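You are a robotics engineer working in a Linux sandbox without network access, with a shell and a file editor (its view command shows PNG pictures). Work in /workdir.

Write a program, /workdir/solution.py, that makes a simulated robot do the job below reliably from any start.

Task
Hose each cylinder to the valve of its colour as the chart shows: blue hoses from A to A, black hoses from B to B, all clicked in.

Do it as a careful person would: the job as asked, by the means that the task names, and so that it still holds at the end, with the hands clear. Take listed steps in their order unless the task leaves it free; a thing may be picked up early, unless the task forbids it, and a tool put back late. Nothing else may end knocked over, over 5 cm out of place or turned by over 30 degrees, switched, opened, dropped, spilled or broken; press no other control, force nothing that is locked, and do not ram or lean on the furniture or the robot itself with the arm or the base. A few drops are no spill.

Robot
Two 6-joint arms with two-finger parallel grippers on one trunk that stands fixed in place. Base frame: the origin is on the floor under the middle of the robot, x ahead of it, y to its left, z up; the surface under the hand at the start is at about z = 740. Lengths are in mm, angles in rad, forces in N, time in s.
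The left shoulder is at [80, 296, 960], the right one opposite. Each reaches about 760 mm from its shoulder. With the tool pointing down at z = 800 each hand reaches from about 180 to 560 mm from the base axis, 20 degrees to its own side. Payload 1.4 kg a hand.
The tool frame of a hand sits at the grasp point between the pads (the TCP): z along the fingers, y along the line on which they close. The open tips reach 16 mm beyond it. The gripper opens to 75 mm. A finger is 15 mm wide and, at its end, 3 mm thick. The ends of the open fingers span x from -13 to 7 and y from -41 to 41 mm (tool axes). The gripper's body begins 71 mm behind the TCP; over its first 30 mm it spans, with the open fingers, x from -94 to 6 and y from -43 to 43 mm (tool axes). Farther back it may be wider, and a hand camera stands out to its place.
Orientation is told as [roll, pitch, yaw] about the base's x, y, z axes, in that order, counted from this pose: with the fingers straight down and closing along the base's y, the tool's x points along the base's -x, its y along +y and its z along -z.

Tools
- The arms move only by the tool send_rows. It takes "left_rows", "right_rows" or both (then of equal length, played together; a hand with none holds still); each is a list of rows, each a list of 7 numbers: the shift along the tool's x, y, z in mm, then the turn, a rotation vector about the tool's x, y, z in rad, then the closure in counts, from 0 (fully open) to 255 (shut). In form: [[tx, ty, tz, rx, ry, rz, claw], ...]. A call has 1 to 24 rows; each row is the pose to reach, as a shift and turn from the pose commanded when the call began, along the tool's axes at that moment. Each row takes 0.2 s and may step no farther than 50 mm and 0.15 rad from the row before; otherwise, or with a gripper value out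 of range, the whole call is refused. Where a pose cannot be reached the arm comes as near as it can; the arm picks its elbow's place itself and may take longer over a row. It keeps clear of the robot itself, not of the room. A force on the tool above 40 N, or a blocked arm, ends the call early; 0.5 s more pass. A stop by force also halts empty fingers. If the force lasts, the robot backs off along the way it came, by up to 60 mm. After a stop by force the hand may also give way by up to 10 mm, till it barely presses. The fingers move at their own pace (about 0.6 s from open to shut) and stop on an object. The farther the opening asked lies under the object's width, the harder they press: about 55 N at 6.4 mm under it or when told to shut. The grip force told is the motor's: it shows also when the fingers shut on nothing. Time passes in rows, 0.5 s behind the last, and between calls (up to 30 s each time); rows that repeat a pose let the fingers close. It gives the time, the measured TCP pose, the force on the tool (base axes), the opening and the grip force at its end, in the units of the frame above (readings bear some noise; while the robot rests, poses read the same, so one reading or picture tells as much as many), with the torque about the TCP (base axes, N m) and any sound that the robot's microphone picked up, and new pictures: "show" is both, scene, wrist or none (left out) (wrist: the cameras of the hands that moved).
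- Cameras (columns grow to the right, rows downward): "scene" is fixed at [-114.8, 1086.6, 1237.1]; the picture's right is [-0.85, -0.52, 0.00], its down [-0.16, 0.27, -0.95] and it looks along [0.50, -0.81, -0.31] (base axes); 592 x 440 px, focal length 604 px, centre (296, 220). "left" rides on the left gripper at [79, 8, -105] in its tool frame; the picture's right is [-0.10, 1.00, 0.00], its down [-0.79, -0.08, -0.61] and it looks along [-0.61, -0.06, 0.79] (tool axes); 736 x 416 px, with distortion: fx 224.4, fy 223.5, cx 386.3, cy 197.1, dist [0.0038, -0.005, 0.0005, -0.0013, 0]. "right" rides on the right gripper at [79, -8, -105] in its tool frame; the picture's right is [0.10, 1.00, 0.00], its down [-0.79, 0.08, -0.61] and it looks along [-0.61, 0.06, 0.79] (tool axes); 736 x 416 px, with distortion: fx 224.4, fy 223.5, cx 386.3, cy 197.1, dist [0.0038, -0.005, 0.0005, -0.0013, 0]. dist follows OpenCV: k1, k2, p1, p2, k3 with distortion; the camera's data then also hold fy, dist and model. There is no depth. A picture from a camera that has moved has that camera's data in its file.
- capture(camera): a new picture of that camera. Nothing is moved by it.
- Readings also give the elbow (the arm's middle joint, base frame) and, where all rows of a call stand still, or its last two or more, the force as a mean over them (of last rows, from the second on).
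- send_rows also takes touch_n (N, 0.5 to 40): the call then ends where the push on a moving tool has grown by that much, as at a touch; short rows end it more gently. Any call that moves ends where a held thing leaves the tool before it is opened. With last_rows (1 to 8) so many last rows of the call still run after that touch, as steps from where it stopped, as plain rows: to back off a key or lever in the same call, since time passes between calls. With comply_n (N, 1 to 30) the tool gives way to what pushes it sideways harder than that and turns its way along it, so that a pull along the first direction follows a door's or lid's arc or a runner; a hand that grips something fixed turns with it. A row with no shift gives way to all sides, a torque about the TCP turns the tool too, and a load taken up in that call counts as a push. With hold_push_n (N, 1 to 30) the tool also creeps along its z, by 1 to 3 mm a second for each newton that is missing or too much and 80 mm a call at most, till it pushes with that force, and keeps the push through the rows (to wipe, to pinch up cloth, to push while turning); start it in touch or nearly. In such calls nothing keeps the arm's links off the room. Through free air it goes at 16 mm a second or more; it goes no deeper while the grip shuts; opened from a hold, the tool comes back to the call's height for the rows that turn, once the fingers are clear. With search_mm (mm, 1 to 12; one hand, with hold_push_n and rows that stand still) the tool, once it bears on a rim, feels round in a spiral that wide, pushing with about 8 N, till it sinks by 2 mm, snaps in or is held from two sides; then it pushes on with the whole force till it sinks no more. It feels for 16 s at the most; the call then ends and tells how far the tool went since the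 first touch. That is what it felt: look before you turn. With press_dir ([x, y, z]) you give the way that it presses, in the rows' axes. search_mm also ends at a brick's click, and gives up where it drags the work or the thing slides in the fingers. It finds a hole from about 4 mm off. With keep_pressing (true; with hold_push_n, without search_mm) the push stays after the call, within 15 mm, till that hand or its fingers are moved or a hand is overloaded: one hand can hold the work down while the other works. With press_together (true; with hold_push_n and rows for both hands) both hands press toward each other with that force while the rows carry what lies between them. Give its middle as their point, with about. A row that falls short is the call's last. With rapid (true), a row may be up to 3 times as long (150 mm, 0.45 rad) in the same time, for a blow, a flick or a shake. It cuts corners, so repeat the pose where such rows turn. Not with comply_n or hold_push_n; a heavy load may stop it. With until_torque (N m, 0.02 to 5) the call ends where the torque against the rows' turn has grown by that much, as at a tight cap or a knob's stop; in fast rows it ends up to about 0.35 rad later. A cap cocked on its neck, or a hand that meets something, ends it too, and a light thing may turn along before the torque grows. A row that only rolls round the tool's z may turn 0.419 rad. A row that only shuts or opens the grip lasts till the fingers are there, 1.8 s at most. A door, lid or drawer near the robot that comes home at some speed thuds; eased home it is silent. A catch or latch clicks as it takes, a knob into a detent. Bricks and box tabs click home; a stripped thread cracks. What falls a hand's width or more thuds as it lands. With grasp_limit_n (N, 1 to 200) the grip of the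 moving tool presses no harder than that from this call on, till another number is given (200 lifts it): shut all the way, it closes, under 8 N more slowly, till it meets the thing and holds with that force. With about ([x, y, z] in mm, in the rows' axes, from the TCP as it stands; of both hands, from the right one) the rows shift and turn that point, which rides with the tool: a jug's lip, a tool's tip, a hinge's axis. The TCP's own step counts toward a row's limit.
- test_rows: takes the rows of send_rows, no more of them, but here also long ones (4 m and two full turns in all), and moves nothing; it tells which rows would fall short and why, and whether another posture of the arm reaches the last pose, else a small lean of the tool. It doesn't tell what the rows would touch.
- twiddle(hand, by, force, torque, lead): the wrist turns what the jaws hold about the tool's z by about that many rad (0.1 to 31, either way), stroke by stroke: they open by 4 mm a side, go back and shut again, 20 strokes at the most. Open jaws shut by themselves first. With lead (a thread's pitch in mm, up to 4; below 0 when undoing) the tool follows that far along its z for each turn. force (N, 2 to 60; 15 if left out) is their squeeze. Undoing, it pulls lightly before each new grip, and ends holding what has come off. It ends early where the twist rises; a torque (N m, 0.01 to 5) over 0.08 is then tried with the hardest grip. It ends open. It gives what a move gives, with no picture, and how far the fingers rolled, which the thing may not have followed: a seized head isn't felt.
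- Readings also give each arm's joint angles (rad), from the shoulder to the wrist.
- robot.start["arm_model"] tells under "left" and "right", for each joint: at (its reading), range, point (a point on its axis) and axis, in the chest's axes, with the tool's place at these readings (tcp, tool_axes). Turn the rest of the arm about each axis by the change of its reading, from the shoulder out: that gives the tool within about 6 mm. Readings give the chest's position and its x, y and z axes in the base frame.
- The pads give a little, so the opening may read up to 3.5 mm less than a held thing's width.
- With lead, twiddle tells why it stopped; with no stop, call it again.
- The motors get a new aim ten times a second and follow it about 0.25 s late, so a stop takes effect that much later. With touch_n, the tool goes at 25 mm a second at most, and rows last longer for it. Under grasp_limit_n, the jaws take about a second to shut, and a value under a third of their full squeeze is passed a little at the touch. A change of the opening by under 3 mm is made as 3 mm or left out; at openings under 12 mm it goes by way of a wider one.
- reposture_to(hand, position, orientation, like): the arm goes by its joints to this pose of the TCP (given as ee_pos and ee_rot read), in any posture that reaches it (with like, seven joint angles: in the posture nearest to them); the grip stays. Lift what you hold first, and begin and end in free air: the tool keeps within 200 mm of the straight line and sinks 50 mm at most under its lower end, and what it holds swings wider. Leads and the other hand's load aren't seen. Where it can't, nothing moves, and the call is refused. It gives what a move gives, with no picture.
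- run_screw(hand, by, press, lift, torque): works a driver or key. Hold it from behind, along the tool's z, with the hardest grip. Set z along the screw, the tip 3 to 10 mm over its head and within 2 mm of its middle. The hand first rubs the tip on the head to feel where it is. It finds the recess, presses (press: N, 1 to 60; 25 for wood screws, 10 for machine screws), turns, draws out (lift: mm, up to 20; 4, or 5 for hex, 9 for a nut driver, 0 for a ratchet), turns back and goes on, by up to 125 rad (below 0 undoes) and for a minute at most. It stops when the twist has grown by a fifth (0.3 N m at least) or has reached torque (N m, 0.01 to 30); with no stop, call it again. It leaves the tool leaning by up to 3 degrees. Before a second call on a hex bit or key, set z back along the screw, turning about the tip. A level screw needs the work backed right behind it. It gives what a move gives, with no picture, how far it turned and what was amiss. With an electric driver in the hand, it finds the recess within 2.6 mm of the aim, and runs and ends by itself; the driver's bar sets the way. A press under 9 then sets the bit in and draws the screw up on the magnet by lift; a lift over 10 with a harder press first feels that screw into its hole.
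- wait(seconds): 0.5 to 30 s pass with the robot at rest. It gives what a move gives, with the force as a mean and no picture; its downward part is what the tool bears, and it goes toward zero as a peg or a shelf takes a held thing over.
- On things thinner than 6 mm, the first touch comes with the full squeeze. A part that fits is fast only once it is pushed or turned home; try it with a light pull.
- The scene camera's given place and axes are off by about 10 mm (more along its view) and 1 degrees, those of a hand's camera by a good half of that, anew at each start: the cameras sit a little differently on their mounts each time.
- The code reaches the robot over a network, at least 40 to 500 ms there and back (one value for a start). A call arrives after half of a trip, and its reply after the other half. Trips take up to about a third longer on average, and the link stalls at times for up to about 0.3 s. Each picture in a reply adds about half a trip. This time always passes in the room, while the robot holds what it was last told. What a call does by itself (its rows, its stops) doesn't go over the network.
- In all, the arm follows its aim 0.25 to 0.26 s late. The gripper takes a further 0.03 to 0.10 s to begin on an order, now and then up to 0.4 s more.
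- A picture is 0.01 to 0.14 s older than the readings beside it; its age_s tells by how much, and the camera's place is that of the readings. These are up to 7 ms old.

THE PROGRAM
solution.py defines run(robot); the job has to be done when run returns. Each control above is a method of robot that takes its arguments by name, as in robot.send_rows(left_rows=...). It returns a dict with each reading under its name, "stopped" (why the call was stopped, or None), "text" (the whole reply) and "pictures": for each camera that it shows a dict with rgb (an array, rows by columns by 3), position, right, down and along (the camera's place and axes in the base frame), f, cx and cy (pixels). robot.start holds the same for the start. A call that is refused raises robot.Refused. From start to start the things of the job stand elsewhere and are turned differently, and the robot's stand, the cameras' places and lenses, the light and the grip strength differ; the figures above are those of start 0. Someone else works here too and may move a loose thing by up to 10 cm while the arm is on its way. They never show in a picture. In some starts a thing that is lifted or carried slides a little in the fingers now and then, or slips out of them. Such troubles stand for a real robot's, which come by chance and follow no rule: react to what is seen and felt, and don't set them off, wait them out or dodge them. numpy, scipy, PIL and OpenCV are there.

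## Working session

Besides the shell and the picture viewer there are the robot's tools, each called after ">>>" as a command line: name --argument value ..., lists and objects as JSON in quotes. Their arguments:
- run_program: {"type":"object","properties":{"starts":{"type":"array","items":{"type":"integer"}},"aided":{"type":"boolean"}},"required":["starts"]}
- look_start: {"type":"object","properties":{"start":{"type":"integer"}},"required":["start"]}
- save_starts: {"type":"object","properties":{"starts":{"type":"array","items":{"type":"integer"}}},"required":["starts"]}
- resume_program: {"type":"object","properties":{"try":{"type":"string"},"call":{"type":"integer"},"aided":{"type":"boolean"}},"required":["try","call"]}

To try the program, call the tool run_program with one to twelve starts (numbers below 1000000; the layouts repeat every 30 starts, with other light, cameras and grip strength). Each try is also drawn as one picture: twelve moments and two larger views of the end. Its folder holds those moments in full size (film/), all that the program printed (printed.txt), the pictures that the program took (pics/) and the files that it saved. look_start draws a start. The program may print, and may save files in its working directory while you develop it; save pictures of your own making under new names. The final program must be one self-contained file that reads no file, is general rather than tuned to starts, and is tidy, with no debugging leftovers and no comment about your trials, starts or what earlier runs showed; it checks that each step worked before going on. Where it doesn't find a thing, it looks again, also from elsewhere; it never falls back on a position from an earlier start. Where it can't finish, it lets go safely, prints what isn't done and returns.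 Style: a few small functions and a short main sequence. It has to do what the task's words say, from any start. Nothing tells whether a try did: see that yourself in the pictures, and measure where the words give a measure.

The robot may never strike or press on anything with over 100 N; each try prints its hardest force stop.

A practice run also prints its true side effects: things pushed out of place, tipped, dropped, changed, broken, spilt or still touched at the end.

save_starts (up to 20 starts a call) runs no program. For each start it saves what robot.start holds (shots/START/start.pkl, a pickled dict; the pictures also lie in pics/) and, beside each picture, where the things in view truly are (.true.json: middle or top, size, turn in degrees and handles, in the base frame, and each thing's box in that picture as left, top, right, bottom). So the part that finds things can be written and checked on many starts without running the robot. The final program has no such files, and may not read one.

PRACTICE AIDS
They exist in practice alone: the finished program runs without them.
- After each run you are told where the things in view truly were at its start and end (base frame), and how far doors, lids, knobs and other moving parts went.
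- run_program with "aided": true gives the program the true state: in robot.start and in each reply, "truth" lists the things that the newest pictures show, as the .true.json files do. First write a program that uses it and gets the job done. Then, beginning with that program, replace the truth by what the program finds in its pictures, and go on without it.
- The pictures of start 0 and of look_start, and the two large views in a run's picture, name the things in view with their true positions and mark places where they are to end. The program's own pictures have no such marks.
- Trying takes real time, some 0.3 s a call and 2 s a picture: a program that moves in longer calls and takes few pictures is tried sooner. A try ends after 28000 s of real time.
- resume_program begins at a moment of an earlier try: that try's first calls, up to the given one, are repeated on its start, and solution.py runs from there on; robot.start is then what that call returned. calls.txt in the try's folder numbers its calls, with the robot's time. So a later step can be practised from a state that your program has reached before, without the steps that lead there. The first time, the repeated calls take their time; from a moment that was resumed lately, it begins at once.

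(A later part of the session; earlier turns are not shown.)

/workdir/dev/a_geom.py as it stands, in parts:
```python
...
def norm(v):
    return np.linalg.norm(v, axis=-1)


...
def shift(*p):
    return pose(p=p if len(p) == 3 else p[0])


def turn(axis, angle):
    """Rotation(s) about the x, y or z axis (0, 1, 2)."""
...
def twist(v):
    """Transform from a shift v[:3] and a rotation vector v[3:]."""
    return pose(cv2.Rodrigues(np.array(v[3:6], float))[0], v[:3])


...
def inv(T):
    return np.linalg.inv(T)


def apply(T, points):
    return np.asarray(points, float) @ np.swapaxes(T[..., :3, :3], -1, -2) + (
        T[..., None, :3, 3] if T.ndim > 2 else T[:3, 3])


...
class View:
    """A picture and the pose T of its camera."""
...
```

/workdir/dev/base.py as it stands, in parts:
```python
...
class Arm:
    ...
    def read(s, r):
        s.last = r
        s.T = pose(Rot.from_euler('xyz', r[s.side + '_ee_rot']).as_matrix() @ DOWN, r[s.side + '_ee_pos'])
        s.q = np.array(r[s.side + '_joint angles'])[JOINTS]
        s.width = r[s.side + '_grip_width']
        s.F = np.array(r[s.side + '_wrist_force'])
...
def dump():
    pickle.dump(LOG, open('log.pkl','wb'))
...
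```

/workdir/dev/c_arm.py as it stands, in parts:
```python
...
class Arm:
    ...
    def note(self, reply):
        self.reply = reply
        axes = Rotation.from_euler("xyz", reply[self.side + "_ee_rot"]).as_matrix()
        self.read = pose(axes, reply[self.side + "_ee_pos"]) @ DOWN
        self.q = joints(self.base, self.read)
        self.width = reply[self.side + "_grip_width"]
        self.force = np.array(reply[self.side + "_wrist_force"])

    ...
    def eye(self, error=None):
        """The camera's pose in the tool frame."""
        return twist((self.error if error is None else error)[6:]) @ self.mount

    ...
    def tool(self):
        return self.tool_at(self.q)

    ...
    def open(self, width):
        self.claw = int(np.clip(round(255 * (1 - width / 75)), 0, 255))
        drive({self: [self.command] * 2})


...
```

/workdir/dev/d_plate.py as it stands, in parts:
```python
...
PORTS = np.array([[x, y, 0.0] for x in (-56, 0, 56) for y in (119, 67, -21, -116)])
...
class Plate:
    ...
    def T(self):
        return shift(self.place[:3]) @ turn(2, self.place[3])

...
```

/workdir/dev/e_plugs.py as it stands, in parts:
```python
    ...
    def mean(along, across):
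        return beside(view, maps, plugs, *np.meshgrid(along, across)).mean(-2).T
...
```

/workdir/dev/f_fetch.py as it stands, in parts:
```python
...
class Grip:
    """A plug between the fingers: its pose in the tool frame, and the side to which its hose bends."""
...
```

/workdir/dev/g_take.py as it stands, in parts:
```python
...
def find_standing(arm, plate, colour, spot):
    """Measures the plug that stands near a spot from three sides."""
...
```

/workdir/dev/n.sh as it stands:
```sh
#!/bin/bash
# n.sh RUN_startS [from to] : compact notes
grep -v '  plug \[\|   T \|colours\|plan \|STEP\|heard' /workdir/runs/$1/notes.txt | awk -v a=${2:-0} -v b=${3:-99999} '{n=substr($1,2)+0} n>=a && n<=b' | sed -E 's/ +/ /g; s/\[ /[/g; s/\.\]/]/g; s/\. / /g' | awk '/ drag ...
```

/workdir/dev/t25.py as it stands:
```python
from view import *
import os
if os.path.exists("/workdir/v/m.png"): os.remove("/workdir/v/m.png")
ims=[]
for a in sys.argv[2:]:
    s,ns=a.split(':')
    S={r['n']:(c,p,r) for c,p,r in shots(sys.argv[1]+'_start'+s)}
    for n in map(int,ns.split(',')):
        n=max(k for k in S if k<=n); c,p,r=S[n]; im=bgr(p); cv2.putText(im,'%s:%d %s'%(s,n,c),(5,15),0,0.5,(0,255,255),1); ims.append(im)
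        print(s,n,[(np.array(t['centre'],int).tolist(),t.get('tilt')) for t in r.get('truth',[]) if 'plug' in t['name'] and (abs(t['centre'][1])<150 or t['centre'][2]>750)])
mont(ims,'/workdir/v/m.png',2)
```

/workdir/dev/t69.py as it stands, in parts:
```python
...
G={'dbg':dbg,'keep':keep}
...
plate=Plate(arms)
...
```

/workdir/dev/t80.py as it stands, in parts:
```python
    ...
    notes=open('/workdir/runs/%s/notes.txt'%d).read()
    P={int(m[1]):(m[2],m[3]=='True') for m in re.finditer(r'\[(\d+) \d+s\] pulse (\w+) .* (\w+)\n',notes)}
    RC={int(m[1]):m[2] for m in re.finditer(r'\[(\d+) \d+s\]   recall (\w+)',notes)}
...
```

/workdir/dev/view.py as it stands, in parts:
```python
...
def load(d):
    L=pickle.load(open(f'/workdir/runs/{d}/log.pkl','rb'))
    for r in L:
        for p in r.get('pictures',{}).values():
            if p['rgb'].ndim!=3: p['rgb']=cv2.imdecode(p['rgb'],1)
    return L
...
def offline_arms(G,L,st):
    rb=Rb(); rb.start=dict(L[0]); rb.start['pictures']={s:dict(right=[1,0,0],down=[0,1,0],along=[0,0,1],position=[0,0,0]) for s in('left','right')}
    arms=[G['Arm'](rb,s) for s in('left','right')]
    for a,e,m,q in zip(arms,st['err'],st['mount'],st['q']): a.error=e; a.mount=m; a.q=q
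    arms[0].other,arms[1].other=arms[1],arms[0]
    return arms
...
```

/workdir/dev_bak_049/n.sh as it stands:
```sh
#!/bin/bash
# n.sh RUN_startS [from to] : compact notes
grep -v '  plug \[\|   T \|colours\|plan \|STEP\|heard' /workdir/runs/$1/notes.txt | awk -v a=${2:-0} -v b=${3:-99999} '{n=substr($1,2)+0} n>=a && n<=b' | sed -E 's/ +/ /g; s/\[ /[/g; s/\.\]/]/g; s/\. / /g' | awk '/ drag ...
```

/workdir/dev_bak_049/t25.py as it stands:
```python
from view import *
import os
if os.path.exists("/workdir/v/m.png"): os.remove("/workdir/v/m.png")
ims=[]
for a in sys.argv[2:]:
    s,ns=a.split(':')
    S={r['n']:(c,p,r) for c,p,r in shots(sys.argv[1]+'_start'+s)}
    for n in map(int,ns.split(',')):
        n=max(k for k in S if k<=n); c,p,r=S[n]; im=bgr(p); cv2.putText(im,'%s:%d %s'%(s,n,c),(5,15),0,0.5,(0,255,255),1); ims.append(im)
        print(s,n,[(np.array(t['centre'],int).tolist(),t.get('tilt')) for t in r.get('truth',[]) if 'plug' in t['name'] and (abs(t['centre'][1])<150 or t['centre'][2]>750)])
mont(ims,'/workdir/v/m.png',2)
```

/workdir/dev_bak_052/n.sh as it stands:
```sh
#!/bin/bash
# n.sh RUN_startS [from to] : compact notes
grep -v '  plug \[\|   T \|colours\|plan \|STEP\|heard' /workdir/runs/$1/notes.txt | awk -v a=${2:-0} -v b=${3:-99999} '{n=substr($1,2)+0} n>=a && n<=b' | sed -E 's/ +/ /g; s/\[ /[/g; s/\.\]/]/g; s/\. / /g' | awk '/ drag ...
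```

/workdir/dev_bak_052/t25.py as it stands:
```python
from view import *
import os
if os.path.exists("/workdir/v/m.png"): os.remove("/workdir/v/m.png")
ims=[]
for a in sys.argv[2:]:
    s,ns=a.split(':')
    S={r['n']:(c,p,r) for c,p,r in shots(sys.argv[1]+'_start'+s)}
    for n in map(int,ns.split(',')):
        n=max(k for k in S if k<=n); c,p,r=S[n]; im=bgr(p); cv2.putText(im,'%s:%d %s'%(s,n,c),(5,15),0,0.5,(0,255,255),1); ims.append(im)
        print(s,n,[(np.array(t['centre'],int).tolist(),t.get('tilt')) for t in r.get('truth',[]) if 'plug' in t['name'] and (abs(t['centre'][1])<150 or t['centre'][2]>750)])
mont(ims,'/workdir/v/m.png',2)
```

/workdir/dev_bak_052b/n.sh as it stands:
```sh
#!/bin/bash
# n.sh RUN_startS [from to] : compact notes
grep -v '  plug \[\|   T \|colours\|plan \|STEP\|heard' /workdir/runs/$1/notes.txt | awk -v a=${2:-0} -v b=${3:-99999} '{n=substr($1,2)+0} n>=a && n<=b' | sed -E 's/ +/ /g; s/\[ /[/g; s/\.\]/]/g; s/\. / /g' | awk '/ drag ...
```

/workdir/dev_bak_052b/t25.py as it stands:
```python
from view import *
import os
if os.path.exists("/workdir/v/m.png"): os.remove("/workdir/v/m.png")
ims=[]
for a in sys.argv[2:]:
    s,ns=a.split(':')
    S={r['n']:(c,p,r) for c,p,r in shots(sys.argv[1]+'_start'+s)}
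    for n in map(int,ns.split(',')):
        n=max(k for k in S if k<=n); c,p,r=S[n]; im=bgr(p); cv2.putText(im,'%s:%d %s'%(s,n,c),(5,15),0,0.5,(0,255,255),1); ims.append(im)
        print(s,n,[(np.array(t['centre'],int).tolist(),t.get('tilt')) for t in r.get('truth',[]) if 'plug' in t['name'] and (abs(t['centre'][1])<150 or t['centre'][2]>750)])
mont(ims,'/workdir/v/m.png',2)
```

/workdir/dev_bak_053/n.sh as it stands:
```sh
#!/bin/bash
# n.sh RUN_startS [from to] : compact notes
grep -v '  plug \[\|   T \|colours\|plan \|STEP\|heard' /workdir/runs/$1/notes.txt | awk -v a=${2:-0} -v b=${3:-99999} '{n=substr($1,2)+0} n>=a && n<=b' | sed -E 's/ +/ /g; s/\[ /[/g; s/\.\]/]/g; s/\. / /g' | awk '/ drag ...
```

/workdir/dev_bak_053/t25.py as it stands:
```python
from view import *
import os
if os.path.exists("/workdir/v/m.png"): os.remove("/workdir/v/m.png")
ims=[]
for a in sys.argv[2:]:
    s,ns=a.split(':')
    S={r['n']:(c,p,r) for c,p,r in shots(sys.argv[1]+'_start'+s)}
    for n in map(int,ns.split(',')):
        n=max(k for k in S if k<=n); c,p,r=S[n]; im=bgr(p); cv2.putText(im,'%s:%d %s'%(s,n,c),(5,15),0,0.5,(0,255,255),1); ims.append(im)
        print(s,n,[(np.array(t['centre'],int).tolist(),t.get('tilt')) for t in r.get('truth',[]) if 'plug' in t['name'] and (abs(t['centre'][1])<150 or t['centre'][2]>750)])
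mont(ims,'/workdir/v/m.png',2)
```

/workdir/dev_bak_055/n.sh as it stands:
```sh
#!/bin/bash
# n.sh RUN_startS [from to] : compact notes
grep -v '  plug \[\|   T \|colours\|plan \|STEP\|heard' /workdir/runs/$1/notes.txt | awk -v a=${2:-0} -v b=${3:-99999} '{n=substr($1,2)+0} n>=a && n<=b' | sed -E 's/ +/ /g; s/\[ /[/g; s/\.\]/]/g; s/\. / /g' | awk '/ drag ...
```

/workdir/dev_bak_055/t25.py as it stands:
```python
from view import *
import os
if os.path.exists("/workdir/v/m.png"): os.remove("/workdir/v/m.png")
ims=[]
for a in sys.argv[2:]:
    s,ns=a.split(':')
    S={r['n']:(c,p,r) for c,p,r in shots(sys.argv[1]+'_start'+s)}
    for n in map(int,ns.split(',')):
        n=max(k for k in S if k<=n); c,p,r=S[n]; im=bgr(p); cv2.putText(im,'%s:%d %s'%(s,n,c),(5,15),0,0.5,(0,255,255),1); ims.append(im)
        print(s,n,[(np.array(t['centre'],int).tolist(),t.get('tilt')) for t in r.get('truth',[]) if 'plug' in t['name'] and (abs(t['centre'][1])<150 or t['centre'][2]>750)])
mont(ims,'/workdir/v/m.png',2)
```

```bash
cd /workdir/dev; python3 ev.py 056 | cut -c1-900
```

```text
151 415s 
   (0,10)@46 ok (1,11)@163 ok
152 982s 
   (0,10)@41 ok (1,11)@154 P T l+ r+ L.7 landed at [ 3.076 -3.02@255 landed at [ 2.645 -3.20@262 !port@305 T !take@325 T l+ r+ L.7 l+3 l- l+ L.7 l-5 !port@626
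153 433s 
   (0,10)@43 D ok (1,11)@186 ok
157 482s 
   (0,10)@41 P T r+ l+ R.2 R* L* =OK 
   (1,11)@171 ok
158 715s 
   (0,10)@38 D2 P T r+ l+ R. R* L* =OK 
   (1,11)@216 D P T l+ r+ L.7 l+ L.2 l+ L.2 !port@440 T !take@460
160 947s 
   (0,10)@43 D P T r+ l+ R.2 R* L* =OK 
   (1,11)@189 P T l+ r+ L.7 landed at [-0.432 -2.67@283 landed at [ 0.338 -2.62@290 !port@333 T !take@352 T l+ r+ L.7 l-2 l+ L.7 l+2 L.6 !port@646
161 510s 
   (0,10)@43 P T r+ l+ R. R* L* =OK 
   (1,11)@178 P !pick@194 P thud !slip@219 P T l+ r+ L.2 L* R* =OK
164 708s 
   (0,10)@41 ok (1,11)@161 P T l+ r+ L.7 l+ L.7 l-5 !port@435 T !take@457 T !take@482 T !take@505 D
166 691s 
   (0,10)@41 P T r+ l+ R. R* L* =OK 
   (1,11)@176 D2 P T l+ r+ L.7 landed at [ 0.274 -7.27@316 landed at [ 0.841 -7.16@323 !port@366 T !take@384 T !take@405 T !take@425
170 851s 
   (0,10)@41 D P T r+ l+ R. R* L* =OK 
   (1,11)@188 P T l+ r+ L.7 l+ L.7 l+ L.7 !port@411 T l+ r+ L.7 l+ landed at [ 2.493 -0.31@526 landed at [ 5.277 -2.25@533 !port@576
174 384s 
   (0,10)@38 ok (1,11)@166 ok
176 421s 
   (0,10)@43 D ok (1,11)@186 P T l+ r+ L.2 L* R* =OK
```

```bash
cd /workdir/dev; for s in 152 160 170; do W=130 ./n.sh 056_start$s 200 265 | grep -v "TIGHT\|standing\|lifted"| head -16; done; for s in 157 161 174 151 153 176; do grep -h "pulse left" ../runs/056_start$s/notes.txt | tail -2; done
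```

```text
[200 349s] land left [10.9 -0.9 5.4] [0 0 0 0 0 0] q0.47[-2 1.2] 13.2 5 
[218 370s] drag left 59 hole -3.8 [9.5 -1.4 0.7] ..6.. 4.0:[-2.8 -1 0.1] 4.0:[-2.8 -0.9 -0 ] press 4.0 side 0.7 upright 5.1
[223 375s] land right [13.4 2.7 6.7] [0 0 0 0 0 0] q0.56[0 -1] 13.6 3 
[233 387s] drag right 56 hole 3.0 [9.6 4 -2.2] ..2.. 3.5:[4.4 0.4 -2.7] 4.0:[4.5 0.4 -2.8] press 4.0 side -0.7 upright 5.2
[234 390s] pulse left 0.7 25+5 [0.8 -2.9 -3.2] [1.5 -2.8 -4.2] sunk 5.8 False
[236 394s] pulse left -2.5 20+6 [1.4 -3.8 -4.1] [1.3 -3.1 -4.1] sunk 5.7 False
[238 400s] pulse left 3.8 27+6 [1.6 -3.9 -4 ] [1.5 -3.8 -4 ] sunk 5.6 False
[240 405s] pulse left 7.0 28+5 [1.8 -4.3 -4.3] [1.8 -4.4 -4.6] sunk 6.2 False
[242 409s] pulse left 10.1 28+4 [1.8 -4.4 -4.2] [1.9 -4.2 -3.9] sunk 5.5 False
[244 414s] pulse left 13.3 28+2 [2 -3.6 -3.7] [2 -3.9 -3.9] sunk 5.5 False
[246 420s] pulse left -5.6 14+0 [5.3 -3.7 -5.7] [8.1 -1.6 -4.7] sunk 6.4 False
[255 435s] land left [4.3 -0.3 3.8] [12.4 -0.1 7.3] [-0 0 -0.01 -0.01 0 -0 ] q0.40[-2 0.6] 12.0 5 
[255 435s] MISHAP landed at [3.076 -3.021 -6.549]
[262 447s] land left [13.5 0.1 8.5] [-0 0 -0.01 -0.01 0 -0 ] q0.37[-1.8 0.6] 12.0 5 
[262 447s] MISHAP landed at [2.645 -3.209 -6.751]
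[202 320s] pick right [381 -241 747] clutter 0 1 miss [0.8 0.9 -3.4] 13.6 [-0.6 -0.9 1.2]
[222 368s] take left [231.9 -6.3 741.6] axis [0.009 0.236 -0.972] miss [-0.7 0.74 0.28 -0.01 -0 0 ] 1.0 12.0
[226 374s] top q0.76[-0.8 0.8] q0.65[-0.5 -1.5]
[232 383s] land left [8.6 0 4.4] [0 0 0 0 0 0] q0.49[-0.8 0.6] 12.0 5 
[244 397s] drag left 59 hole -1.3 [8.1 -0 -0.3] ..3.. 3.5:[0.1 -0.2 -0.9] 4.0:[0 -0.2 -0.9] press 4.0 side 0.3 upright 4.6
[249 402s] land right [11 2.1 4.8] [0 0 0 0 0 0] q0.61[-0.5 -1.2] 13.6 4 
[261 415s] drag right 56 hole 3.0 [8.7 3.2 -2.4] ..3.. 3.5:[3.6 0.1 -2.8] 4.0:[3.6 0.1 -2.8] press 4.0 side -0.6 upright 5.3
[262 418s] pulse left 0.7 25+6 [3.5 -1.1 -3.6] [4.3 -1.8 -3.9] sunk 4.6 False
[264 422s] pulse left -2.5 22+4 [4.7 -2.1 -3.7] [5 -2.8 -3.6] sunk 4.3 False
[203 313s] pick right [562 -238 747] clutter 6 26 miss [-0.6 -0 -2.8] 13.7 [-0.3 0.8 0.2]
[224 363s] take left [272.7 -4.7 741.2] axis [-0.005 0.237 -0.972] miss [-0.97 -0.32 0.06 0 -0 -0 ] 1.0 13.3
[228 369s] top q0.53[-1 0.5] q0.58[2 -0.2]
[234 378s] land left [11 2.9 5.5] [0 0 0 0 0 0] q0.44[-0.8 0 ] 13.3 6 
[256 400s] drag left 59 hole -3.1 [9.2 1 0.4] ..8.. 5.0:[-2.8 1.1 0.7] 5.5:[-3.2 1.1 -0.5] press 4.0 side -1.0 upright 5.0
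[261 405s] land right [11.6 2.7 4.6] [0 0 0 0 0 0] q0.54[2 -0.7] 13.7 3 
[127 234s] pulse left 0.7 25+0 [ 2.2 -1.6 -6.2] [  2.7  -1.2 -10.5] sunk 9.9 True
[254 428s] pulse left 0.7 22+5 [-2.3  3.4 -3.8] [-1.6  3.  -8.3] sunk 10.5 True
[308 460s] pulse left -2.5 14+0 [-3.9 -1.1 -6.4] [-4.4  2.  -6.1] sunk 8.4 False
[310 465s] pulse left 3.8 27+6 [-3.6 -1.9 -6.1] [-4.5 -1.  -8.6] sunk 10.9 True
[123 189s] pulse left 0.7 25+0 [ 3.5 -0.6 -5.7] [  3.5  -1.5 -10.3] sunk 9.9 True
[241 343s] pulse left 0.7 25+5 [ 0.7 -0.8 -4.4] [ 0.9 -0.9 -9.3] sunk 10.5 True
[120 198s] pulse left 0.7 25+0 [ 1.1  0.7 -5.4] [  1.3   0.7 -10.4] sunk 11.0 True
[250 371s] pulse left 0.7 25+5 [-1.1 -1.1 -4.3] [-0.8 -2.  -9. ] sunk 11.5 True
[143 235s] pulse left 0.7 25+0 [ 3.8 -1.5 -5.6] [  3.4  -1.5 -10.4] sunk 10.0 True
[257 389s] pulse left 0.7 25+4 [-0.2  0.2 -3.9] [ 0.  -0.1 -8.2] sunk 9.2 True
[266 377s] pulse left -2.5 25+6 [ 3.3  0.6 -4. ] [ 3.2  0.5 -5.1] sunk 5.9 False
[268 381s] pulse left -5.6 22+4 [ 3.2  0.5 -4.8] [ 3.  -0.1 -8.6] sunk 9.4 True
```

```bash
cd /workdir/dev; grep -h "plan \|plate \[" ../runs/056_start{152,160,170,164,166,158,157,174,161}/notes.txt | sed -E 's/.*(1,11 [^|]*).*/\1/' | cut -c1-60 | paste - -; python3 t25.py 056 152:217,232 160:243,260 170:255 174:238
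```

```text
1,11 429@-55[-30,-30]/1@80 	[41 81s] plate [396.652 -19.895 778.016   0.015] 0.81 18
1,11 429@-55[-30,-30]/1@80 	[43 81s] plate [398.538 -25.4   778.06   -0.007] 0.77 19
1,11 429@-55[-30,-30]/1@80 	[41 76s] plate [394.688 -23.66  777.88    0.012] 0.9 18
1,11 429@-55[-30,-30]/1@80 	[41 68s] plate [395.191 -21.409 777.947   0.008] 0.87 17
1,11 382@-50[-30,-30]/1@80 	[41 76s] plate [412.448  68.788 777.631  -0.014] 0.95 17
1,11 429@-55[-30,-30]/1@80 	[38 75s] plate [390.896  68.961 778.105  -0.017] 0.83 17
1,11 429@-55[-30,-30]/1@80 	[41 83s] plate [403.319 -14.209 777.376   0.034] 1.04 18
1,11 526@-55[-30,-30]/1@80 	[38 69s] plate [387.185  75.291 777.993  -0.002] 0.81 15
1,11 572@-60*[-30,-30]/1@80 	[43 79s] plate [386.156 -14.519 778.227   0.027] 1.21 18
152 216 [([456, -45, 787], 2), ([345, 95, 788], 3), ([457, -132, 816], 18), ([349, 36, 795], 27)]
152 231 [([456, -45, 787], 3), ([345, 95, 788], 3), ([457, -135, 796], 19), ([346, 39, 795], 14)]
160 242 [([345, 95, 788], 3), ([455, -44, 788], 4), ([457, -133, 815], 18), ([349, 36, 794], 27)]
160 259 [([345, 95, 788], 3), ([455, -44, 788], 4), ([457, -135, 796], 19), ([346, 39, 794], 14)]
170 254 [([344, 94, 787], 2), ([456, -44, 788], 4)]
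174 238 [([345, 195, 788], 4), ([456, 56, 788], 5), ([212, -123, 746], 90), ([273, -131, 746], 90), ([457, -34, 795], 19), ([344, 143, 793], 1)]
```

View /workdir/v/m.png

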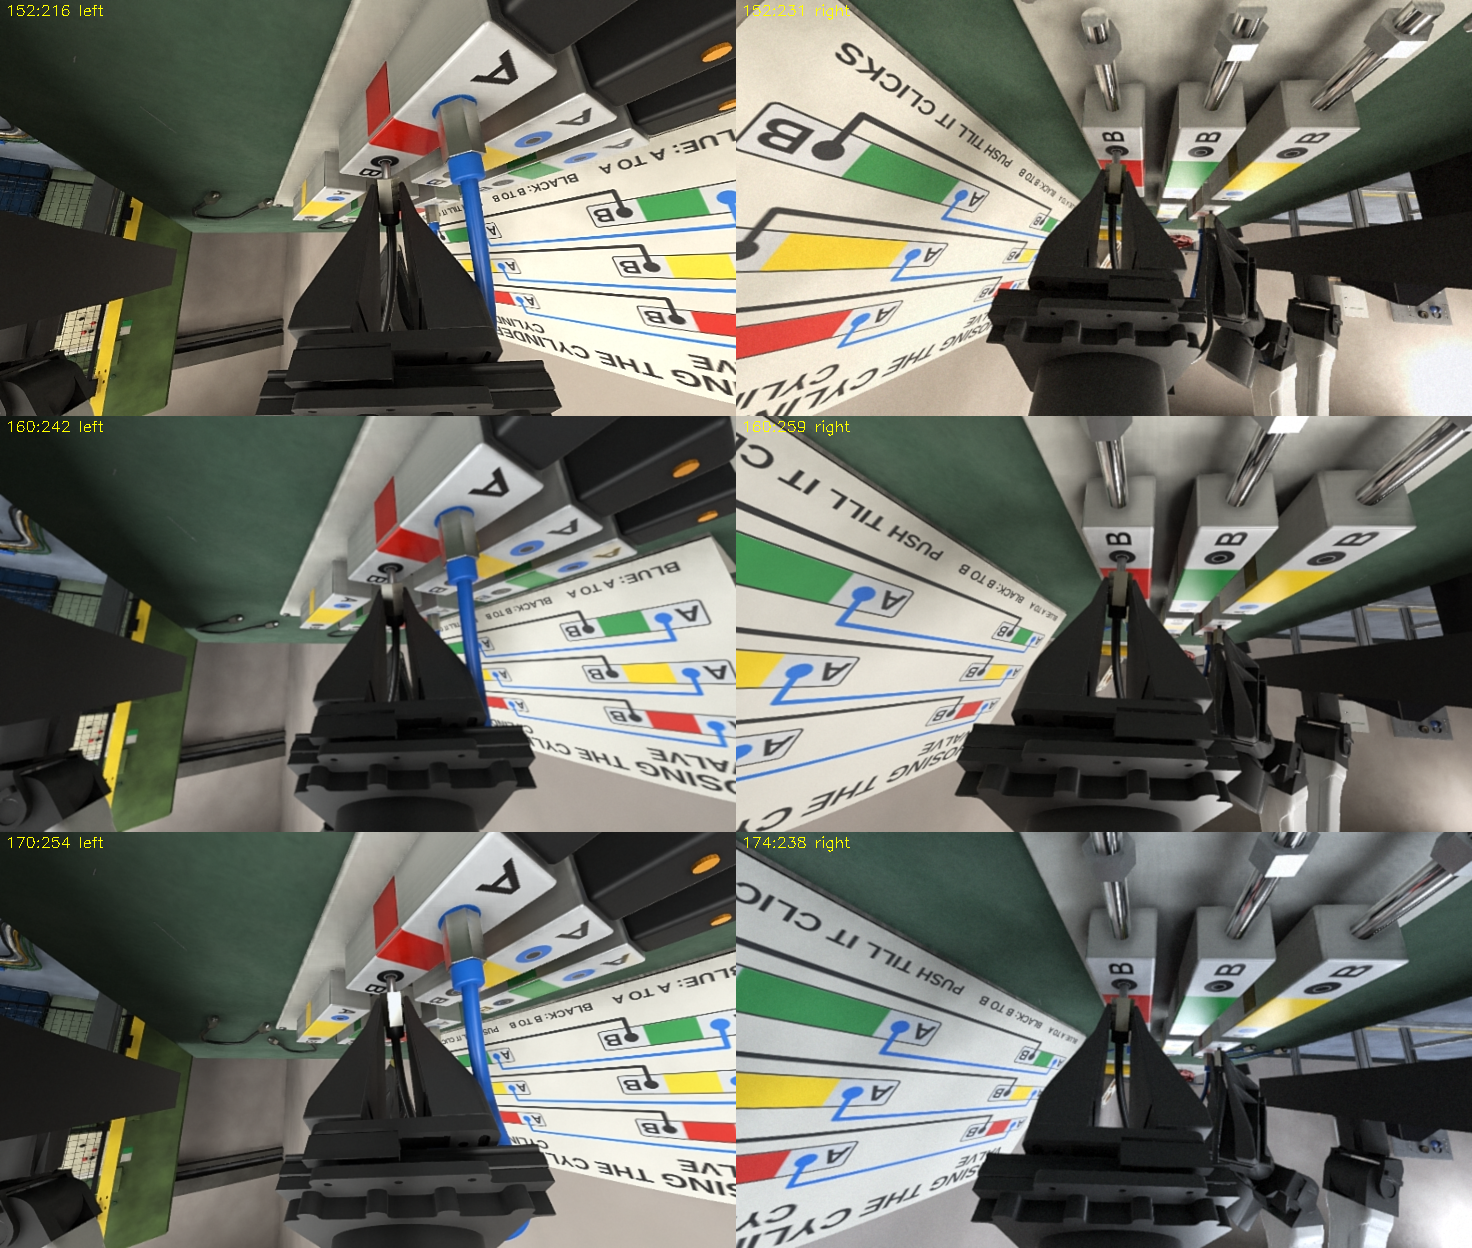

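```bash
cd /workdir/dev; cat t101.py; grep -h "take left\|^\[[0-9]* [0-9]*s\]    T " ../runs/056_start{152,160,170,164,166,158,157,174,161,176}/notes.txt | grep -B1 "take left" | grep -v '^--' | sed -E 's/ +/ /g' | cut -c1-150 | head -60
```

```text
# true tilt of the held plugs at the top and at the landing against the model's
import pickle,sys,glob,re,numpy as np
def nums(s): return [float(x) for x in re.findall(r'-?\d+\.?\d*',s)]
rows=[]
for d in sorted(glob.glob('/workdir/runs/%s_*'%sys.argv[1])):
    L=pickle.load(open(d+'/log.pkl','rb'))
    truth={r['n']:r['truth'] for r in L if r.get('truth') and r.get('pictures')}
    hov=[r for r in L if r.get('tag')=='hover']
    cur=None
    for l in open(d+'/notes.txt'):
        if not l.startswith('['): continue
        n=int(l[1:].split()[0])
        if '] take ' in l:
            side=l.split()[3]; v=nums(l.split(side)[1]); cur=dict(s=d[-3:],side=side,x=v[0],r=v[-2],w=v[-1],top='',land='',n=n,p=''); rows.append(cur)
            from scipy.spatial.transform import Rotation as Ro
            rep=[r for r in L if r['n']==n and r.get('call')][0]; R=Ro.from_euler('xyz',rep[side+'_ee_rot']).as_matrix(); cur['psi']=np.degrees(np.arcsin(R[1,1])); cur['roll']=np.degrees(np.arcsin(R[2,1]))
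            k=max(k for k in truth if k<n); c=np.array(v[:3])-19*np.array(v[3:6])
            t=min((t for t in truth[k] if 'plug' in t['name']),key=lambda t:np.linalg.norm(t['centre']-c),default=None)
            cur['stand']=t['tilt'] if t and np.linalg.norm(t['centre']-c)<30 else None
        if not cur: continue
        if '] top ' in l and not cur['top']:
            ts={tuple(t['centre']):t['tilt'] for k in (n-1,n) for t in truth.get(k,[]) if 'plug' in t['name'] and t['centre'][2]>815}
            ts=sorted(ts.items(),key=lambda t:-t[0][1])
            if len(ts)==2: cur['top']='%d|%d'%(ts[cur['side']=='right'][1],ts[cur['side']=='left'][1])
            else: cur['top']='?'
        if '] land '+cur['side'] in l and not cur['land']:
            h=[h for h in hov if h['n']==n][0]; c=(h['plug']@[-19,0,0,1])[:3]
            t=min((t for t in truth[n] if 'plug' in t['name']),key=lambda t:np.linalg.norm(t['centre']-c))
            cur['land']='%+.0f'%(t['tilt']-np.degrees(np.arccos(-h['plug'][2,0]))) if np.linalg.norm(t['centre']-c)<25 and t['tilt']>6 else '?'
        if '] pulse '+cur['side'] in l: cur['p']+='*' if 'True' in l else '.'
for r in sorted(rows,key=lambda r:(r['r'],r['psi'])):
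    if r['top'] and (r['top']!='?' or r['land']!='?'): print(r['s'],r['side'][0],r['r'],r['w'],'x%.0f psi %.0f roll %.0f'%(r['x'],r['psi'],r['roll']),'land',r['land'],r['p'][:8])
[183 321s] T ([294, -42, 792], 1) ([234, -13, 758], 12)
[190 333s] take left [227. -6.4 741.1] axis [ 0.006 0.233 -0.972] miss [-0.76 0.9 0.43 -0. -0. -0. ] 1.0 13.4
[317 528s] T ([294, -42, 793], 2) ([230, -3, 758], 16)
[323 539s] take left [224.1 5.5 741.1] axis [ 0.014 0.272 -0.962] miss [-1.4 1.87 1.29 -0. -0. 0. ] 1.0 0.0
[339 575s] T ([295, -42, 793], 2) ([226, -1, 758], 17)
[346 587s] take left [220.2 8.2 741.2] axis [ 0.028 0.276 -0.961] miss [-1.45 2.12 1.04 -0.01 -0. 0. ] 1.0 11.6
[215 358s] T ([294, -39, 789], 1) ([236, -9, 758], 14)
[222 368s] take left [231.9 -6.3 741.6] axis [ 0.009 0.236 -0.972] miss [-0.7 0.74 0.28 -0.01 -0. 0. ] 1.0 12.0
[344 548s] T ([294, -40, 790], 1) ([230, -2, 758], 16)
[350 558s] take left [224.6 5.6 740.5] axis [ 0.009 0.265 -0.964] miss [-0.49 0.1 0.75 -0. 0. 0. ] 1.0 0.0
[365 591s] T ([295, -39, 791], 1) ([229, -1, 758], 14)
[370 600s] take left [227. 4. 742.3] axis [ 0.016 0.25 -0.968] miss [-3.18 1.79 -0.23 -0. -0.01 0. ] 1.0 12.8
[217 352s] T ([279, -10, 758], 14) ([214, -37, 788], 1)
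[224 363s] take left [272.7 -4.7 741.2] axis [-0.005 0.237 -0.972] miss [-0.97 -0.32 0.06 0. -0. -0. ] 1.0 13.3
[423 646s] T ([265, 14, 755], 40) ([213, -39, 786], 1)
[431 660s] take left [257.1 27. 741.1] axis [-0.037 0.187 -0.982] miss [-1. 0.92 0.85 -0. -0. -0. ] 0.0 13.7
[190 274s] T ([273, -18, 758], 14) ([212, -40, 789], 1)
[197 283s] take left [266. -11.1 741.3] axis [-0.01 0.255 -0.967] miss [-0.58 -1.04 -0.73 0.01 -0. -0. ] 1.0 11.5
[447 569s] T ([271, 20, 758], 14) ([212, -40, 791], 2)
[455 580s] take left [256.6 33. 739.3] axis [-0.148 0.418 -0.896] miss [ 3.39 -1.95 0.59 0. 0. -0. ] 1.0 0.0
[471 612s] T ([248, 12, 758], 21) ([213, -40, 790], 2)
[480 624s] take left [231.1 24.4 737.5] axis [-0.193 0.289 -0.938] miss [ 4.8 -4.64 2.27 0.02 0.01 -0. ] 1.0 0.0
[496 656s] T ([245, 6, 757], 29) ([214, -39, 791], 2)
[503 666s] take left [232.9 13.8 740. ] axis [-0.108 0.228 -0.968] miss [ 0.36 -0.98 0.45 0. 0. -0. ] 0.5 0.0
[243 401s] T ([282, -34, 793], 1) ([216, -8, 758], 11)
[247 409s] take left [225.5 -11.1 741.3] axis [ 0.005 0.22 -0.976] miss [-0.88 0.65 -0.67 -0. -0. 0. ] 1.0 13.7
[377 590s] T ([281, -35, 793], 0) ([214, 1, 758], 16)
[382 598s] take left [224.3 -0.2 741.2] axis [ 0.007 0.257 -0.966] miss [-1.58 0.66 -0.39 0. -0. 0. ] 1.0 0.0
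[397 631s] T ([281, -34, 794], 1) ([214, 0, 758], 15)
[403 642s] take left [224.8 -3.7 742. ] axis [ 0.01 0.243 -0.97 ] miss [-4.04 2.98 1.23 -0.01 -0.01 0.01] 1.0 0.0
[418 675s] T ([281, -35, 794], 0) ([215, 0, 758], 16)
[423 684s] take left [228.2 -6.1 743.9] axis [ 0.027 0.233 -0.972] miss [-5.32 3.48 -0.21 -0.01 -0.01 0.01] 1.0 0.0
[264 446s] T ([303, -32, 792], 0) ([237, -7, 758], 12)
[271 458s] take left [224.6 -8.9 741.1] axis [ 0.006 0.23 -0.973] miss [-0.74 0.44 1.1 -0.01 -0. 0.01] 1.0 13.4
[452 701s] T ([303, -33, 792], 1) ([235, 1, 758], 16)
[458 711s] take left [224.4 0.7 741.8] axis [ 0.007 0.267 -0.964] miss [-1.65 1.38 0.64 -0.01 0. 0. ] 1.0 0.0
[197 350s] T ([268, -20, 758], 14) ([204, -43, 792], 1)
[204 363s] take left [267.3 -9.2 740. ] axis [-0.091 0.22 -0.971] miss [ 0.38 -0.16 0.27 -0. 0. -0. ] 0.5 13.6
[192 286s] T ([306, -37, 793], 0) ([240, -13, 758], 10)
[199 297s] take left [226.8 -13.8 740.9] axis [ 0.06 0.187 -0.98 ] miss [-1.12 1.36 0.44 0. -0. 0. ] 0.0 13.3
[249 393s] T ([286, -19, 758], 13) ([220, -41, 790], 3)
[254 401s] take left [271.9 -7.5 740.9] axis [-0.004 0.236 -0.972] miss [-0.5 -0.95 -0.66 -0. -0. -0. ] 1.0 11.9
[217 320s] T ([320, -7, 758], 14)
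[224 329s] take left [305.6 -10.6 740.6] axis [-0.117 0.225 -0.967] miss [-1.04 -0.19 1.28 0. 0. 0. ] 0.5 13.3
```

```bash
cd /workdir/dev; python3 t101.py 056; cat > t108.py <<'E'
# true plug (centre, tilt) against the model at each picture after the first take of hose (1,11)
from t42 import *
import re
for s in sys.argv[2:]:
    d=sys.argv[1]+'_start'+s; L=pickle.load(open(f'/workdir/runs/{d}/log.pkl','rb')); st=[r for r in L if r.get('tag')=='cal'][0]['st']; arms=offline_arms(G,L,st); arm=arms[0]
    tops=[r for r in L if r.get('tag')=='top' and r['st']['hoses']]
    if not tops: continue
    top=tops[0]; plug=top['st']['grip'][0]['plug']; out=[]; last=None
    for r in L:
        if r.get('call') in('send_rows','wait'): arm.note(r)
        if r['n']<=top['n']: continue
        if r.get('tag') in('open',) or len(out)>12: break
        if r.get('truth') and r.get('pictures'):
            P=arm.tool@plug; c=apply(P,[-19,0,0]); t=min((t for t in r['truth'] if 'black hose plug' in t['name']),key=lambda t:np.linalg.norm(t['centre']-c),default=None)
            if t and np.linalg.norm(t['centre']-c)<30:
                o='%s%.0f/%d'%(list(r['pictures'])[0][0],np.degrees(np.arccos(-P[2,0])),t['tilt'])
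                if o!=last: out.append('%d:%s(w%.1f)'%(r['n'],o,arm.width)); last=o
    print(s,*out)
E
python3 t108.py 056 152 160 170 164 166 158 157 174 161 176 151 153
```

```text
174 l 0.0 13.3 x227 psi -9 roll 7 land -1 *
153 l 0.0 13.6 x260 psi -7 roll 9 land -1 *
152 r 0.0 13.6 x268 psi -1 roll 9 land +0 *
151 l 0.0 13.5 x253 psi -1 roll 3 land -0 *
164 r 0.0 13.4 x266 psi 0 roll 9 land +1 *
170 l 0.0 13.7 x257 psi 2 roll 0 land ? .......
153 r 0.5 12.8 x258 psi -4 roll -4 land +2 *
151 r 0.5 13.5 x249 psi -2 roll -3 land -1 *
176 r 0.5 13.4 x252 psi 0 roll -6 land -1 *
157 l 0.5 13.6 x267 psi 3 roll -7 land -1 *
152 l 1.0 11.6 x220 psi -5 roll 3 land +11 ........
152 l 1.0 13.4 x227 psi -5 roll 1 land +5 .......
166 l 1.0 13.7 x226 psi -4 roll 1 land +5 .......
164 l 1.0 11.5 x266 psi -4 roll 1 land +13 ........
160 r 1.0 13.4 x223 psi -2 roll -1 land +6 ..*
158 l 1.0 13.4 x225 psi -2 roll 1 land +6 ........
158 r 1.0 12.0 x230 psi -2 roll -1 land +3 .*
160 l 1.0 12.0 x232 psi -2 roll -2 land +6 .......
161 r 1.0 11.9 x232 psi -2 roll -3 land +4 .*
174 r 1.0 11.9 x233 psi -1 roll -2 land +2 *
166 r 1.0 13.3 x227 psi -1 roll 3 land +2 .*
170 r 1.0 13.3 x222 psi 0 roll 3 land +4 .*
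170 l 1.0 13.3 x273 psi 0 roll 2 land ? ........
160 l 1.0 12.8 x227 psi 1 roll -1 land +5 ........
157 r 1.0 13.4 x233 psi 3 roll 4 land +5 ..*
161 l 1.0 11.9 x272 psi 7 roll 3 land -0 ..*
152 193:l0/5(w13.4) 194:r0/5(w13.4) 197:l21/26(w13.2) 210:l21/25(w13.2) 212:l22/26(w13.2) 214:l22/27(w13.2) 220:r1/14(w12.0) 250:l22/50(w12.0) 252:l21/48(w12.0) 255:l23/50(w12.0) 259:l20/48(w12.0) 262:l23/50(w12.0)
160 225:l0/6(w12.0) 226:r0/6(w12.0) 229:l21/27(w12.0) 238:l22/28(w12.0) 240:l21/27(w12.0) 246:r1/14(w11.9) 278:l22/53(w11.9) 280:l20/52(w11.9) 283:l23/54(w11.9) 287:l20/52(w11.9) 290:l23/54(w11.9)
170 227:l0/5(w13.3) 258:r1/9(w13.0) 288:l21/30(w11.9) 290:l20/28(w11.9) 293:l21/29(w11.9) 297:l21/28(w11.9) 299:l21/29(w11.9) 305:l22/29(w11.9) 311:l21/29(w11.9) 332:l21/30(w11.9) 335:l21/29(w11.9) 349:l22/29(w11.9) 351:l22/30(w11.9)
164 200:l0/14(w11.4) 201:r0/14(w11.4) 204:l21/34(w11.4) 213:l22/34(w11.4) 227:l22/35(w11.4) 229:l21/34(w11.4) 235:r1/22(w11.3) 267:l22/46(w11.5) 269:l20/45(w11.5) 272:l21/46(w11.5) 274:l22/46(w11.5) 276:l21/46(w11.5) 280:l22/46(w11.5)
166 250:l0/5(w13.7) 251:r0/5(w13.7) 254:l21/26(w13.7) 259:l21/25(w13.7) 261:l21/26(w13.7) 263:l22/26(w13.7) 267:l21/26(w13.7) 269:l22/26(w13.7) 273:l22/27(w13.7) 279:r1/17(w13.3) 311:l22/57(w11.8) 313:l20/56(w11.8) 316:l23/59(w11.8)
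158 274:l0/7(w13.4) 275:r0/7(w13.4) 278:l21/28(w13.4) 281:l21/27(w13.4) 285:l21/28(w13.4) 291:l21/27(w13.4) 299:l22/28(w13.4) 301:l21/28(w13.4) 307:r1/11(w13.2) 341:l22/34(w12.0) 343:l20/33(w12.0) 346:l21/33(w12.0) 352:l22/34(w12.0)
157 207:l1/0(w13.6) 208:r1/0(w13.6) 211:l21/21(w13.6) 214:l21/20(w13.6) 224:l22/21(w13.6) 226:l22/20(w13.6) 230:l22/21(w13.6) 232:l21/20(w13.6) 238:r2/1(w13.6) 241:r1/1(w13.6)
174 202:l1/1(w13.3) 203:r1/1(w13.3) 206:l22/21(w13.3) 211:l22/20(w13.3) 215:l22/21(w13.3) 217:l21/20(w13.3) 221:l22/20(w13.3) 225:r1/1(w13.3)
161 257:l1/1(w11.9) 258:r1/1(w11.9) 261:l17/17(w11.9) 280:l18/17(w11.9) 282:l17/17(w11.9) 288:r1/2(w11.9)
176 227:l1/2(w13.3)
151 203:l1/1(w13.5) 204:r1/1(w13.5) 207:l21/21(w13.5) 212:l22/21(w13.5) 214:l21/20(w13.5) 216:l21/21(w13.5) 222:l22/21(w13.5) 226:l22/22(w13.5) 228:l22/21(w13.5) 230:l21/21(w13.5) 234:r1/2(w13.5)
153 220:l1/1(w13.6) 221:r1/1(w13.6) 224:l21/21(w13.6) 227:l22/21(w13.6) 231:l21/21(w13.6) 235:l22/22(w13.6) 237:l21/21(w13.6) 243:r1/2(w13.6)
```

```bash
cd /workdir/dev; cat > t109.py <<'E'
# where the taken plug truly sits in the fingers at the first landing (tool axes), by righting
import pickle,sys,glob,re,numpy as np
from t69 import *
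def nums(s): return [float(x) for x in re.findall(r'-?\d+\.?\d*',s)]
rows=[]
for d in sorted(sum((glob.glob('/workdir/runs/%s_*'%r) for r in sys.argv[1].split(',')),[])):
    L=pickle.load(open(d+'/log.pkl','rb')); st=[r for r in L if r.get('tag')=='cal'][0]['st']; pl=st['place']
    true=np.array([round(pl[0]/50)*50,round((pl[1]-25)/50)*50+25,778]); PT=shift(pl[:3])@turn(2,pl[3])
    truth={r['n']:r['truth'] for r in L if r.get('truth') and r.get('pictures')}
    hov=[r for r in L if r.get('tag')=='hover']; cur={}
    for l in open(d+'/notes.txt'):
        if not l.startswith('['): continue
        n=int(l[1:].split()[0])
        if 'STEP' in l: hose=[int(x) for x in nums(l.split('STEP')[1])[:2]]
        m=re.search(r'\] (take|pick) (\w+)',l)
        if m:
            v=nums(l.split(m[2])[1]); cur[m[2]]=dict(s=d[-12:].replace('_start',':'),kind=m[1],side=m[2],r=v[-2] if m[1]=='take' else -1,w=v[-1] if m[1]=='take' else v[-4],p='',hose=hose,e=None,miss=v[6:9] if m[1]=='take' else [0,0,0]); rows.append(cur[m[2]])
        m=re.search(r'\] land (\w+)',l)
        if m and cur[m[1]]['e'] is None:
            c=cur[m[1]]; h=[h for h in hov if h['n']==n][0]; port=hose[m[1]=='right']; yaw=np.arctan2(*(inv(PT)@h['frame'])[[1,0],0])
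            M=shift(true+PORTS[port])@turn(2,yaw)@inv(h['frame']); P=M@h['plug']; mid=apply(P,[-19,0,0])
            t=min((t for t in truth[n] if 'plug' in t['name']),key=lambda t:np.linalg.norm(t['centre']-mid))
            if np.linalg.norm(t['centre']-mid)<15 and t['tilt']>6:
                tool=M@h['T']@inv(twist(st['err'][m[1]=='right'][6:])@st['mount'][m[1]=='right'])
                c['e']=np.r_[apply(inv(tool),t['centre']),tool[:3,:3].T@(t['centre']-mid),t['tilt']-np.degrees(np.arccos(-P[2,0]))]
            else: c['e']=False
        m=re.search(r'\] pulse (\w+)',l)
        if m: cur[m[1]]['p']+='*' if 'True' in l else '.'
rows=[r for r in rows if isinstance(r['e'],np.ndarray)]
for k in (-1,0,.5,1):
    for side in('left','right'):
        E=np.array([r['e'] for r in rows if r['r']==k and r['side']==side])
        if len(E): print(k,side,len(E),'mean',E.mean(0).round(1),'sd',E.std(0).round(1))
for r in rows:
    if r['r']==1: print(r['s'],r['side'][0],r['hose'],r['w'],r['e'].round(1),r['miss'],r['p'][:9])
E
python3 t109.py 055,056
```

```text
-1 left 47 mean [ 2.4 -0.1 14.1  1.5  0.6 -3.   0.5] sd [1.  0.8 1.6 0.8 0.5 1.1 1. ]
-1 right 34 mean [-0.1  0.9 14.3  0.3 -0.3 -1.9  0.5] sd [1.1 0.6 1.3 0.7 0.4 1.  0.9]
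0 left 18 mean [ 3.1  0.  10.  -0.6  0.2  0.7 -1. ] sd [1.5 0.7 1.8 0.9 0.5 1.4 1.7]
0 right 18 mean [ 1.7  1.5 12.5 -2.8  0.5  3.2 -1.4] sd [1.3 0.7 1.4 0.9 0.7 1.3 1.5]
0.5 left 5 mean [ 2.  -0.6  9.7 -0.7  0.1  1.1 -0.7] sd [1.  0.6 1.1 0.7 0.4 1.1 0.5]
0.5 right 13 mean [ 2.5  1.2 13.6 -3.3  0.6  3.3  0.6] sd [2.5 0.7 2.2 3.4 0.5 1.8 1.3]
1 left 11 mean [ 0.5 -0.2 13.  -2.5  0.6  4.1  5.7] sd [2.2 0.8 3.3 2.2 0.7 3.  3.3]
1 right 17 mean [ 0.9  0.8 14.6 -3.3  0.1  5.   3.4] sd [1.9 0.6 2.6 1.3 0.8 2.1 4. ]
055:127 l [5, 3] 13.3 [ 0.7 -0.2 12.5 -1.5  1.3  3.   3.8] [-1.75, 0.22, -1.19] .*
055:127 r [4, 2] 13.6 [ 0.5  0.7 16.9 -3.5  0.3  6.   1. ] [-1.13, -0.91, -0.6] .*
055:127 r [0, 10] 13.6 [ 1.8  0.3 14.2 -3.1 -0.   4.1  2.8] [-0.76, -1.23, 0.88] *
055:140 r [8, 6] 13.5 [ 0.9  1.2 12.9 -2.7  0.9  3.6  3.7] [-1.29, -0.51, -0.35] .*
055:140 l [5, 3] 13.2 [ 4.1 -0.5 10.6  0.   1.2  1.2  4. ] [-1.52, 0.81, 0.97] .*
055:140 r [4, 2] 13.5 [ 1.2  0.3 13.2 -2.3  0.3  3.6  2.7] [-0.74, -0.18, -0.17] .*
055:140 r [0, 10] 13.5 [ 6.1  0.3 12.7 -1.  -0.1  1.3 13.5] [-3.86, 6.56, 0.83] .........
055:144 r [8, 6] 13.5 [ 3.4  1.5 12.  -1.9  0.3  3.1  3.4] [-1.76, -0.91, 0.7] .*
055:144 l [5, 3] 13.5 [ 2.7  1.8  7.9 -0.3  0.3  0.9  5.5] [-1.75, 0.97, 0.77] ..*
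055:144 r [4, 2] 13.5 [ 1.3  1.2 14.1 -2.7  1.1  4.   3.9] [-0.63, -0.38, -0.56] .*
055:144 r [0, 10] 13.5 [ 3.   0.6 10.7 -1.9 -0.6  2.2  6.6] [-2.96, -2.95, 1.21] ..*
055:145 r [4, 2] 13.5 [-1.3  2.2 13.7 -3.7  1.2  4.8 -0.1] [-0.94, 0.22, 0.17] .*
055:146 r [0, 10] 11.9 [-2.   1.9 18.  -5.9  1.8  8.1 -7.7] [-2.06, -2.49, 0.45] .........
056:152 l [1, 11] 13.4 [ 0.7 -0.3 11.4 -1.5  1.3  3.   4.8] [-0.76, 0.9, 0.43] .......
056:152 l [1, 11] 11.6 [-4.1  0.1 17.8 -7.  -0.8 10.2 10.7] [-1.45, 2.12, 1.04] .........
056:157 r [0, 10] 13.4 [ 1.7 -0.3 16.3 -4.6 -1.   6.4  5.4] [-3.44, -2.62, 0.81] ..*
056:158 r [0, 10] 12.0 [ 0.7  1.  15.7 -4.   0.3  6.6  3.6] [-2.17, -1.53, 1.02] .*
056:158 l [1, 11] 13.4 [ 1.   0.8  9.8 -1.4  1.5  2.1  6.1] [-0.74, 0.44, 1.1] .........
056:160 r [0, 10] 13.4 [ 0.4  1.2 14.3 -3.6 -0.8  5.8  5.6] [-2.55, -2.04, 0.32] ..*
056:160 l [1, 11] 12.0 [ 2.4 -0.8  9.8 -0.4 -0.   0.8  5.7] [-0.7, 0.74, 0.28] .......
056:160 l [1, 11] 12.8 [-0.4 -0.9 16.5 -4.4  0.8  7.   4.8] [-3.18, 1.79, -0.23] .........
056:161 r [0, 10] 11.9 [-1.   0.5 10.4 -2.   0.2  3.2  4.8] [1.2, 0.24, 1.09] .*
056:161 l [1, 11] 11.9 [-1.  -0.4 14.2 -3.4  0.9  4.4 -0.1] [-0.5, -0.95, -0.66] ..*
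056:164 l [1, 11] 11.5 [-2.1 -1.1 18.3 -5.3 -0.3  8.3 13.1] [-0.58, -1.04, -0.73] .........
056:166 r [0, 10] 13.3 [-0.2  0.3 20.7 -5.1 -1.   9.6  2.8] [-1.31, -0.84, -1.29] .*
056:166 l [1, 11] 13.7 [ 1.  -0.8 13.7 -2.2  0.7  4.4  4.7] [-0.88, 0.65, -0.67] .......
056:170 r [0, 10] 13.3 [-1.5  0.7 15.6 -3.8 -0.9  5.9  3.9] [-1.15, -0.25, -0.41] .*
056:174 r [0, 10] 11.9 [ 0.2  0.8 17.2 -4.7 -0.2  7.3  2. ] [-2.11, -1.74, 0.44] *
```

```bash
cd /workdir/dev; cat > t110.py <<'E'
# takes replayed offline: the standing plug as estimated and as it truly is, and the room by righting
from t69 import *
import re
from multiprocessing import Pool
G['dbg']=lambda *a:None; G['tell']=lambda *a:None
def job(d):
    L=load(d); st=[r for r in L if r.get('tag')=='cal'][0]['st']; arms=offline_arms(G,L,st); plate=Plate(arms); plate.place=st['place']; plate.chart=st['chart']
    looks=[r for r in L if r.get('tag')=='look' and r.get('what')=='stand']; out=[]
    notes=open('/workdir/runs/%s/notes.txt'%d).read().split('\n')
    for i in range(0,len(looks)-2,3):
        tri=looks[i:i+3]; k=tri[0]['side']=='right'; arm=arms[k]; views=[]
        for r in tri:
            for a,q in zip(arms,r['st']['q']): a.q=q
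            rep=[x for x in L if x['n']==r['n']+1 and x.get('pictures')][0]; views.append(View(rep['pictures'][arm.side],arm.tool@arm.eye()))
        n=tri[-1]['n']; step=[l for l in notes if 'STEP' in l and int(l[1:].split()[0])<=n][-1]; col='blue' if 'blue' in step else 'black'
        take=[l for l in notes if l.startswith('[') and n<int(l[1:].split()[0])<n+14 and '] take ' in l]
        it=iter(views); arm.view=lambda:next(it); arm.open=arm.travel=lambda *a:None; arm.robot=None
        g=r['st']['grip'][1-k]; arm.other.grip=Grip(g['plug'],g['bend']); plate.hoses=r['st']['hoses']
        try: plug=find_standing(arm,plate,col,r['spot'])
        except Mishap: continue
        c=apply(plug,[-19,0,0]); t=min((t for t in rep.get('truth',[]) if 'plug' in t['name']),key=lambda t:np.linalg.norm(t['centre']-c),default=None)
        out.append(dict(d=d,n=n,k=k,plug=plug,t=t,take=take[0] if take else '',st=r['st'],col=col,spot=r['spot']))
    return out
if __name__=='__main__':
    ds=[d.split('/')[-1] for r in sys.argv[1].split(',') for d in sorted(glob.glob('/workdir/runs/%s_*'%r))]
    R=sum(Pool(2).map(job,ds,1),[]); pickle.dump(R,open('/workdir/v/takes.pkl','wb')); print(len(R),R[0]['t'])
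E
time python3 t110.py 055,056
```

```text
multiprocessing.pool.RemoteTraceback: 
"""
Traceback (most recent call last):
  File "/workdir/dev/t110.py", line 19, in job
    try: plug=find_standing(arm,plate,col,r['spot'])
              ~~~~~~~~~~~~~^^^^^^^^^^^^^^^^^^^^^^^^^
  File "<string>", line 40, in find_standing
NameError: name 'state' is not defined. Did you mean: 'plate'?
"""

The above exception was the direct cause of the following exception:

Traceback (most recent call last):
  File "/workdir/dev/t110.py", line 26, in <module>
    R=sum(Pool(2).map(job,ds,1),[]); pickle.dump(R,open('/workdir/v/takes.pkl','wb')); print(len(R),R[0]['t'])
          ~~~~~~~~~~~^^^^^^^^^^
NameError: name 'state' is not defined

real	0m17.052s
user	0m28.498s
sys	0m1.648s
```

```bash
cd /workdir/dev; sed -i "s/G\['tell'\]=lambda \*a:None/G['tell']=G['state']=lambda *a:None/" t110.py; time python3 t110.py 055,056
```

```text
124 {'name': 'black hose plug', 'centre': [255.0, -16.0, 758.0], 'size': [15.0, 13.0, 38.0], 'yaw': 171.0, 'tilt': 12, 'foot_top_z': [738.0, 779.0]}
real	1m27.718s
user	2m41.699s
sys	0m2.841s
```

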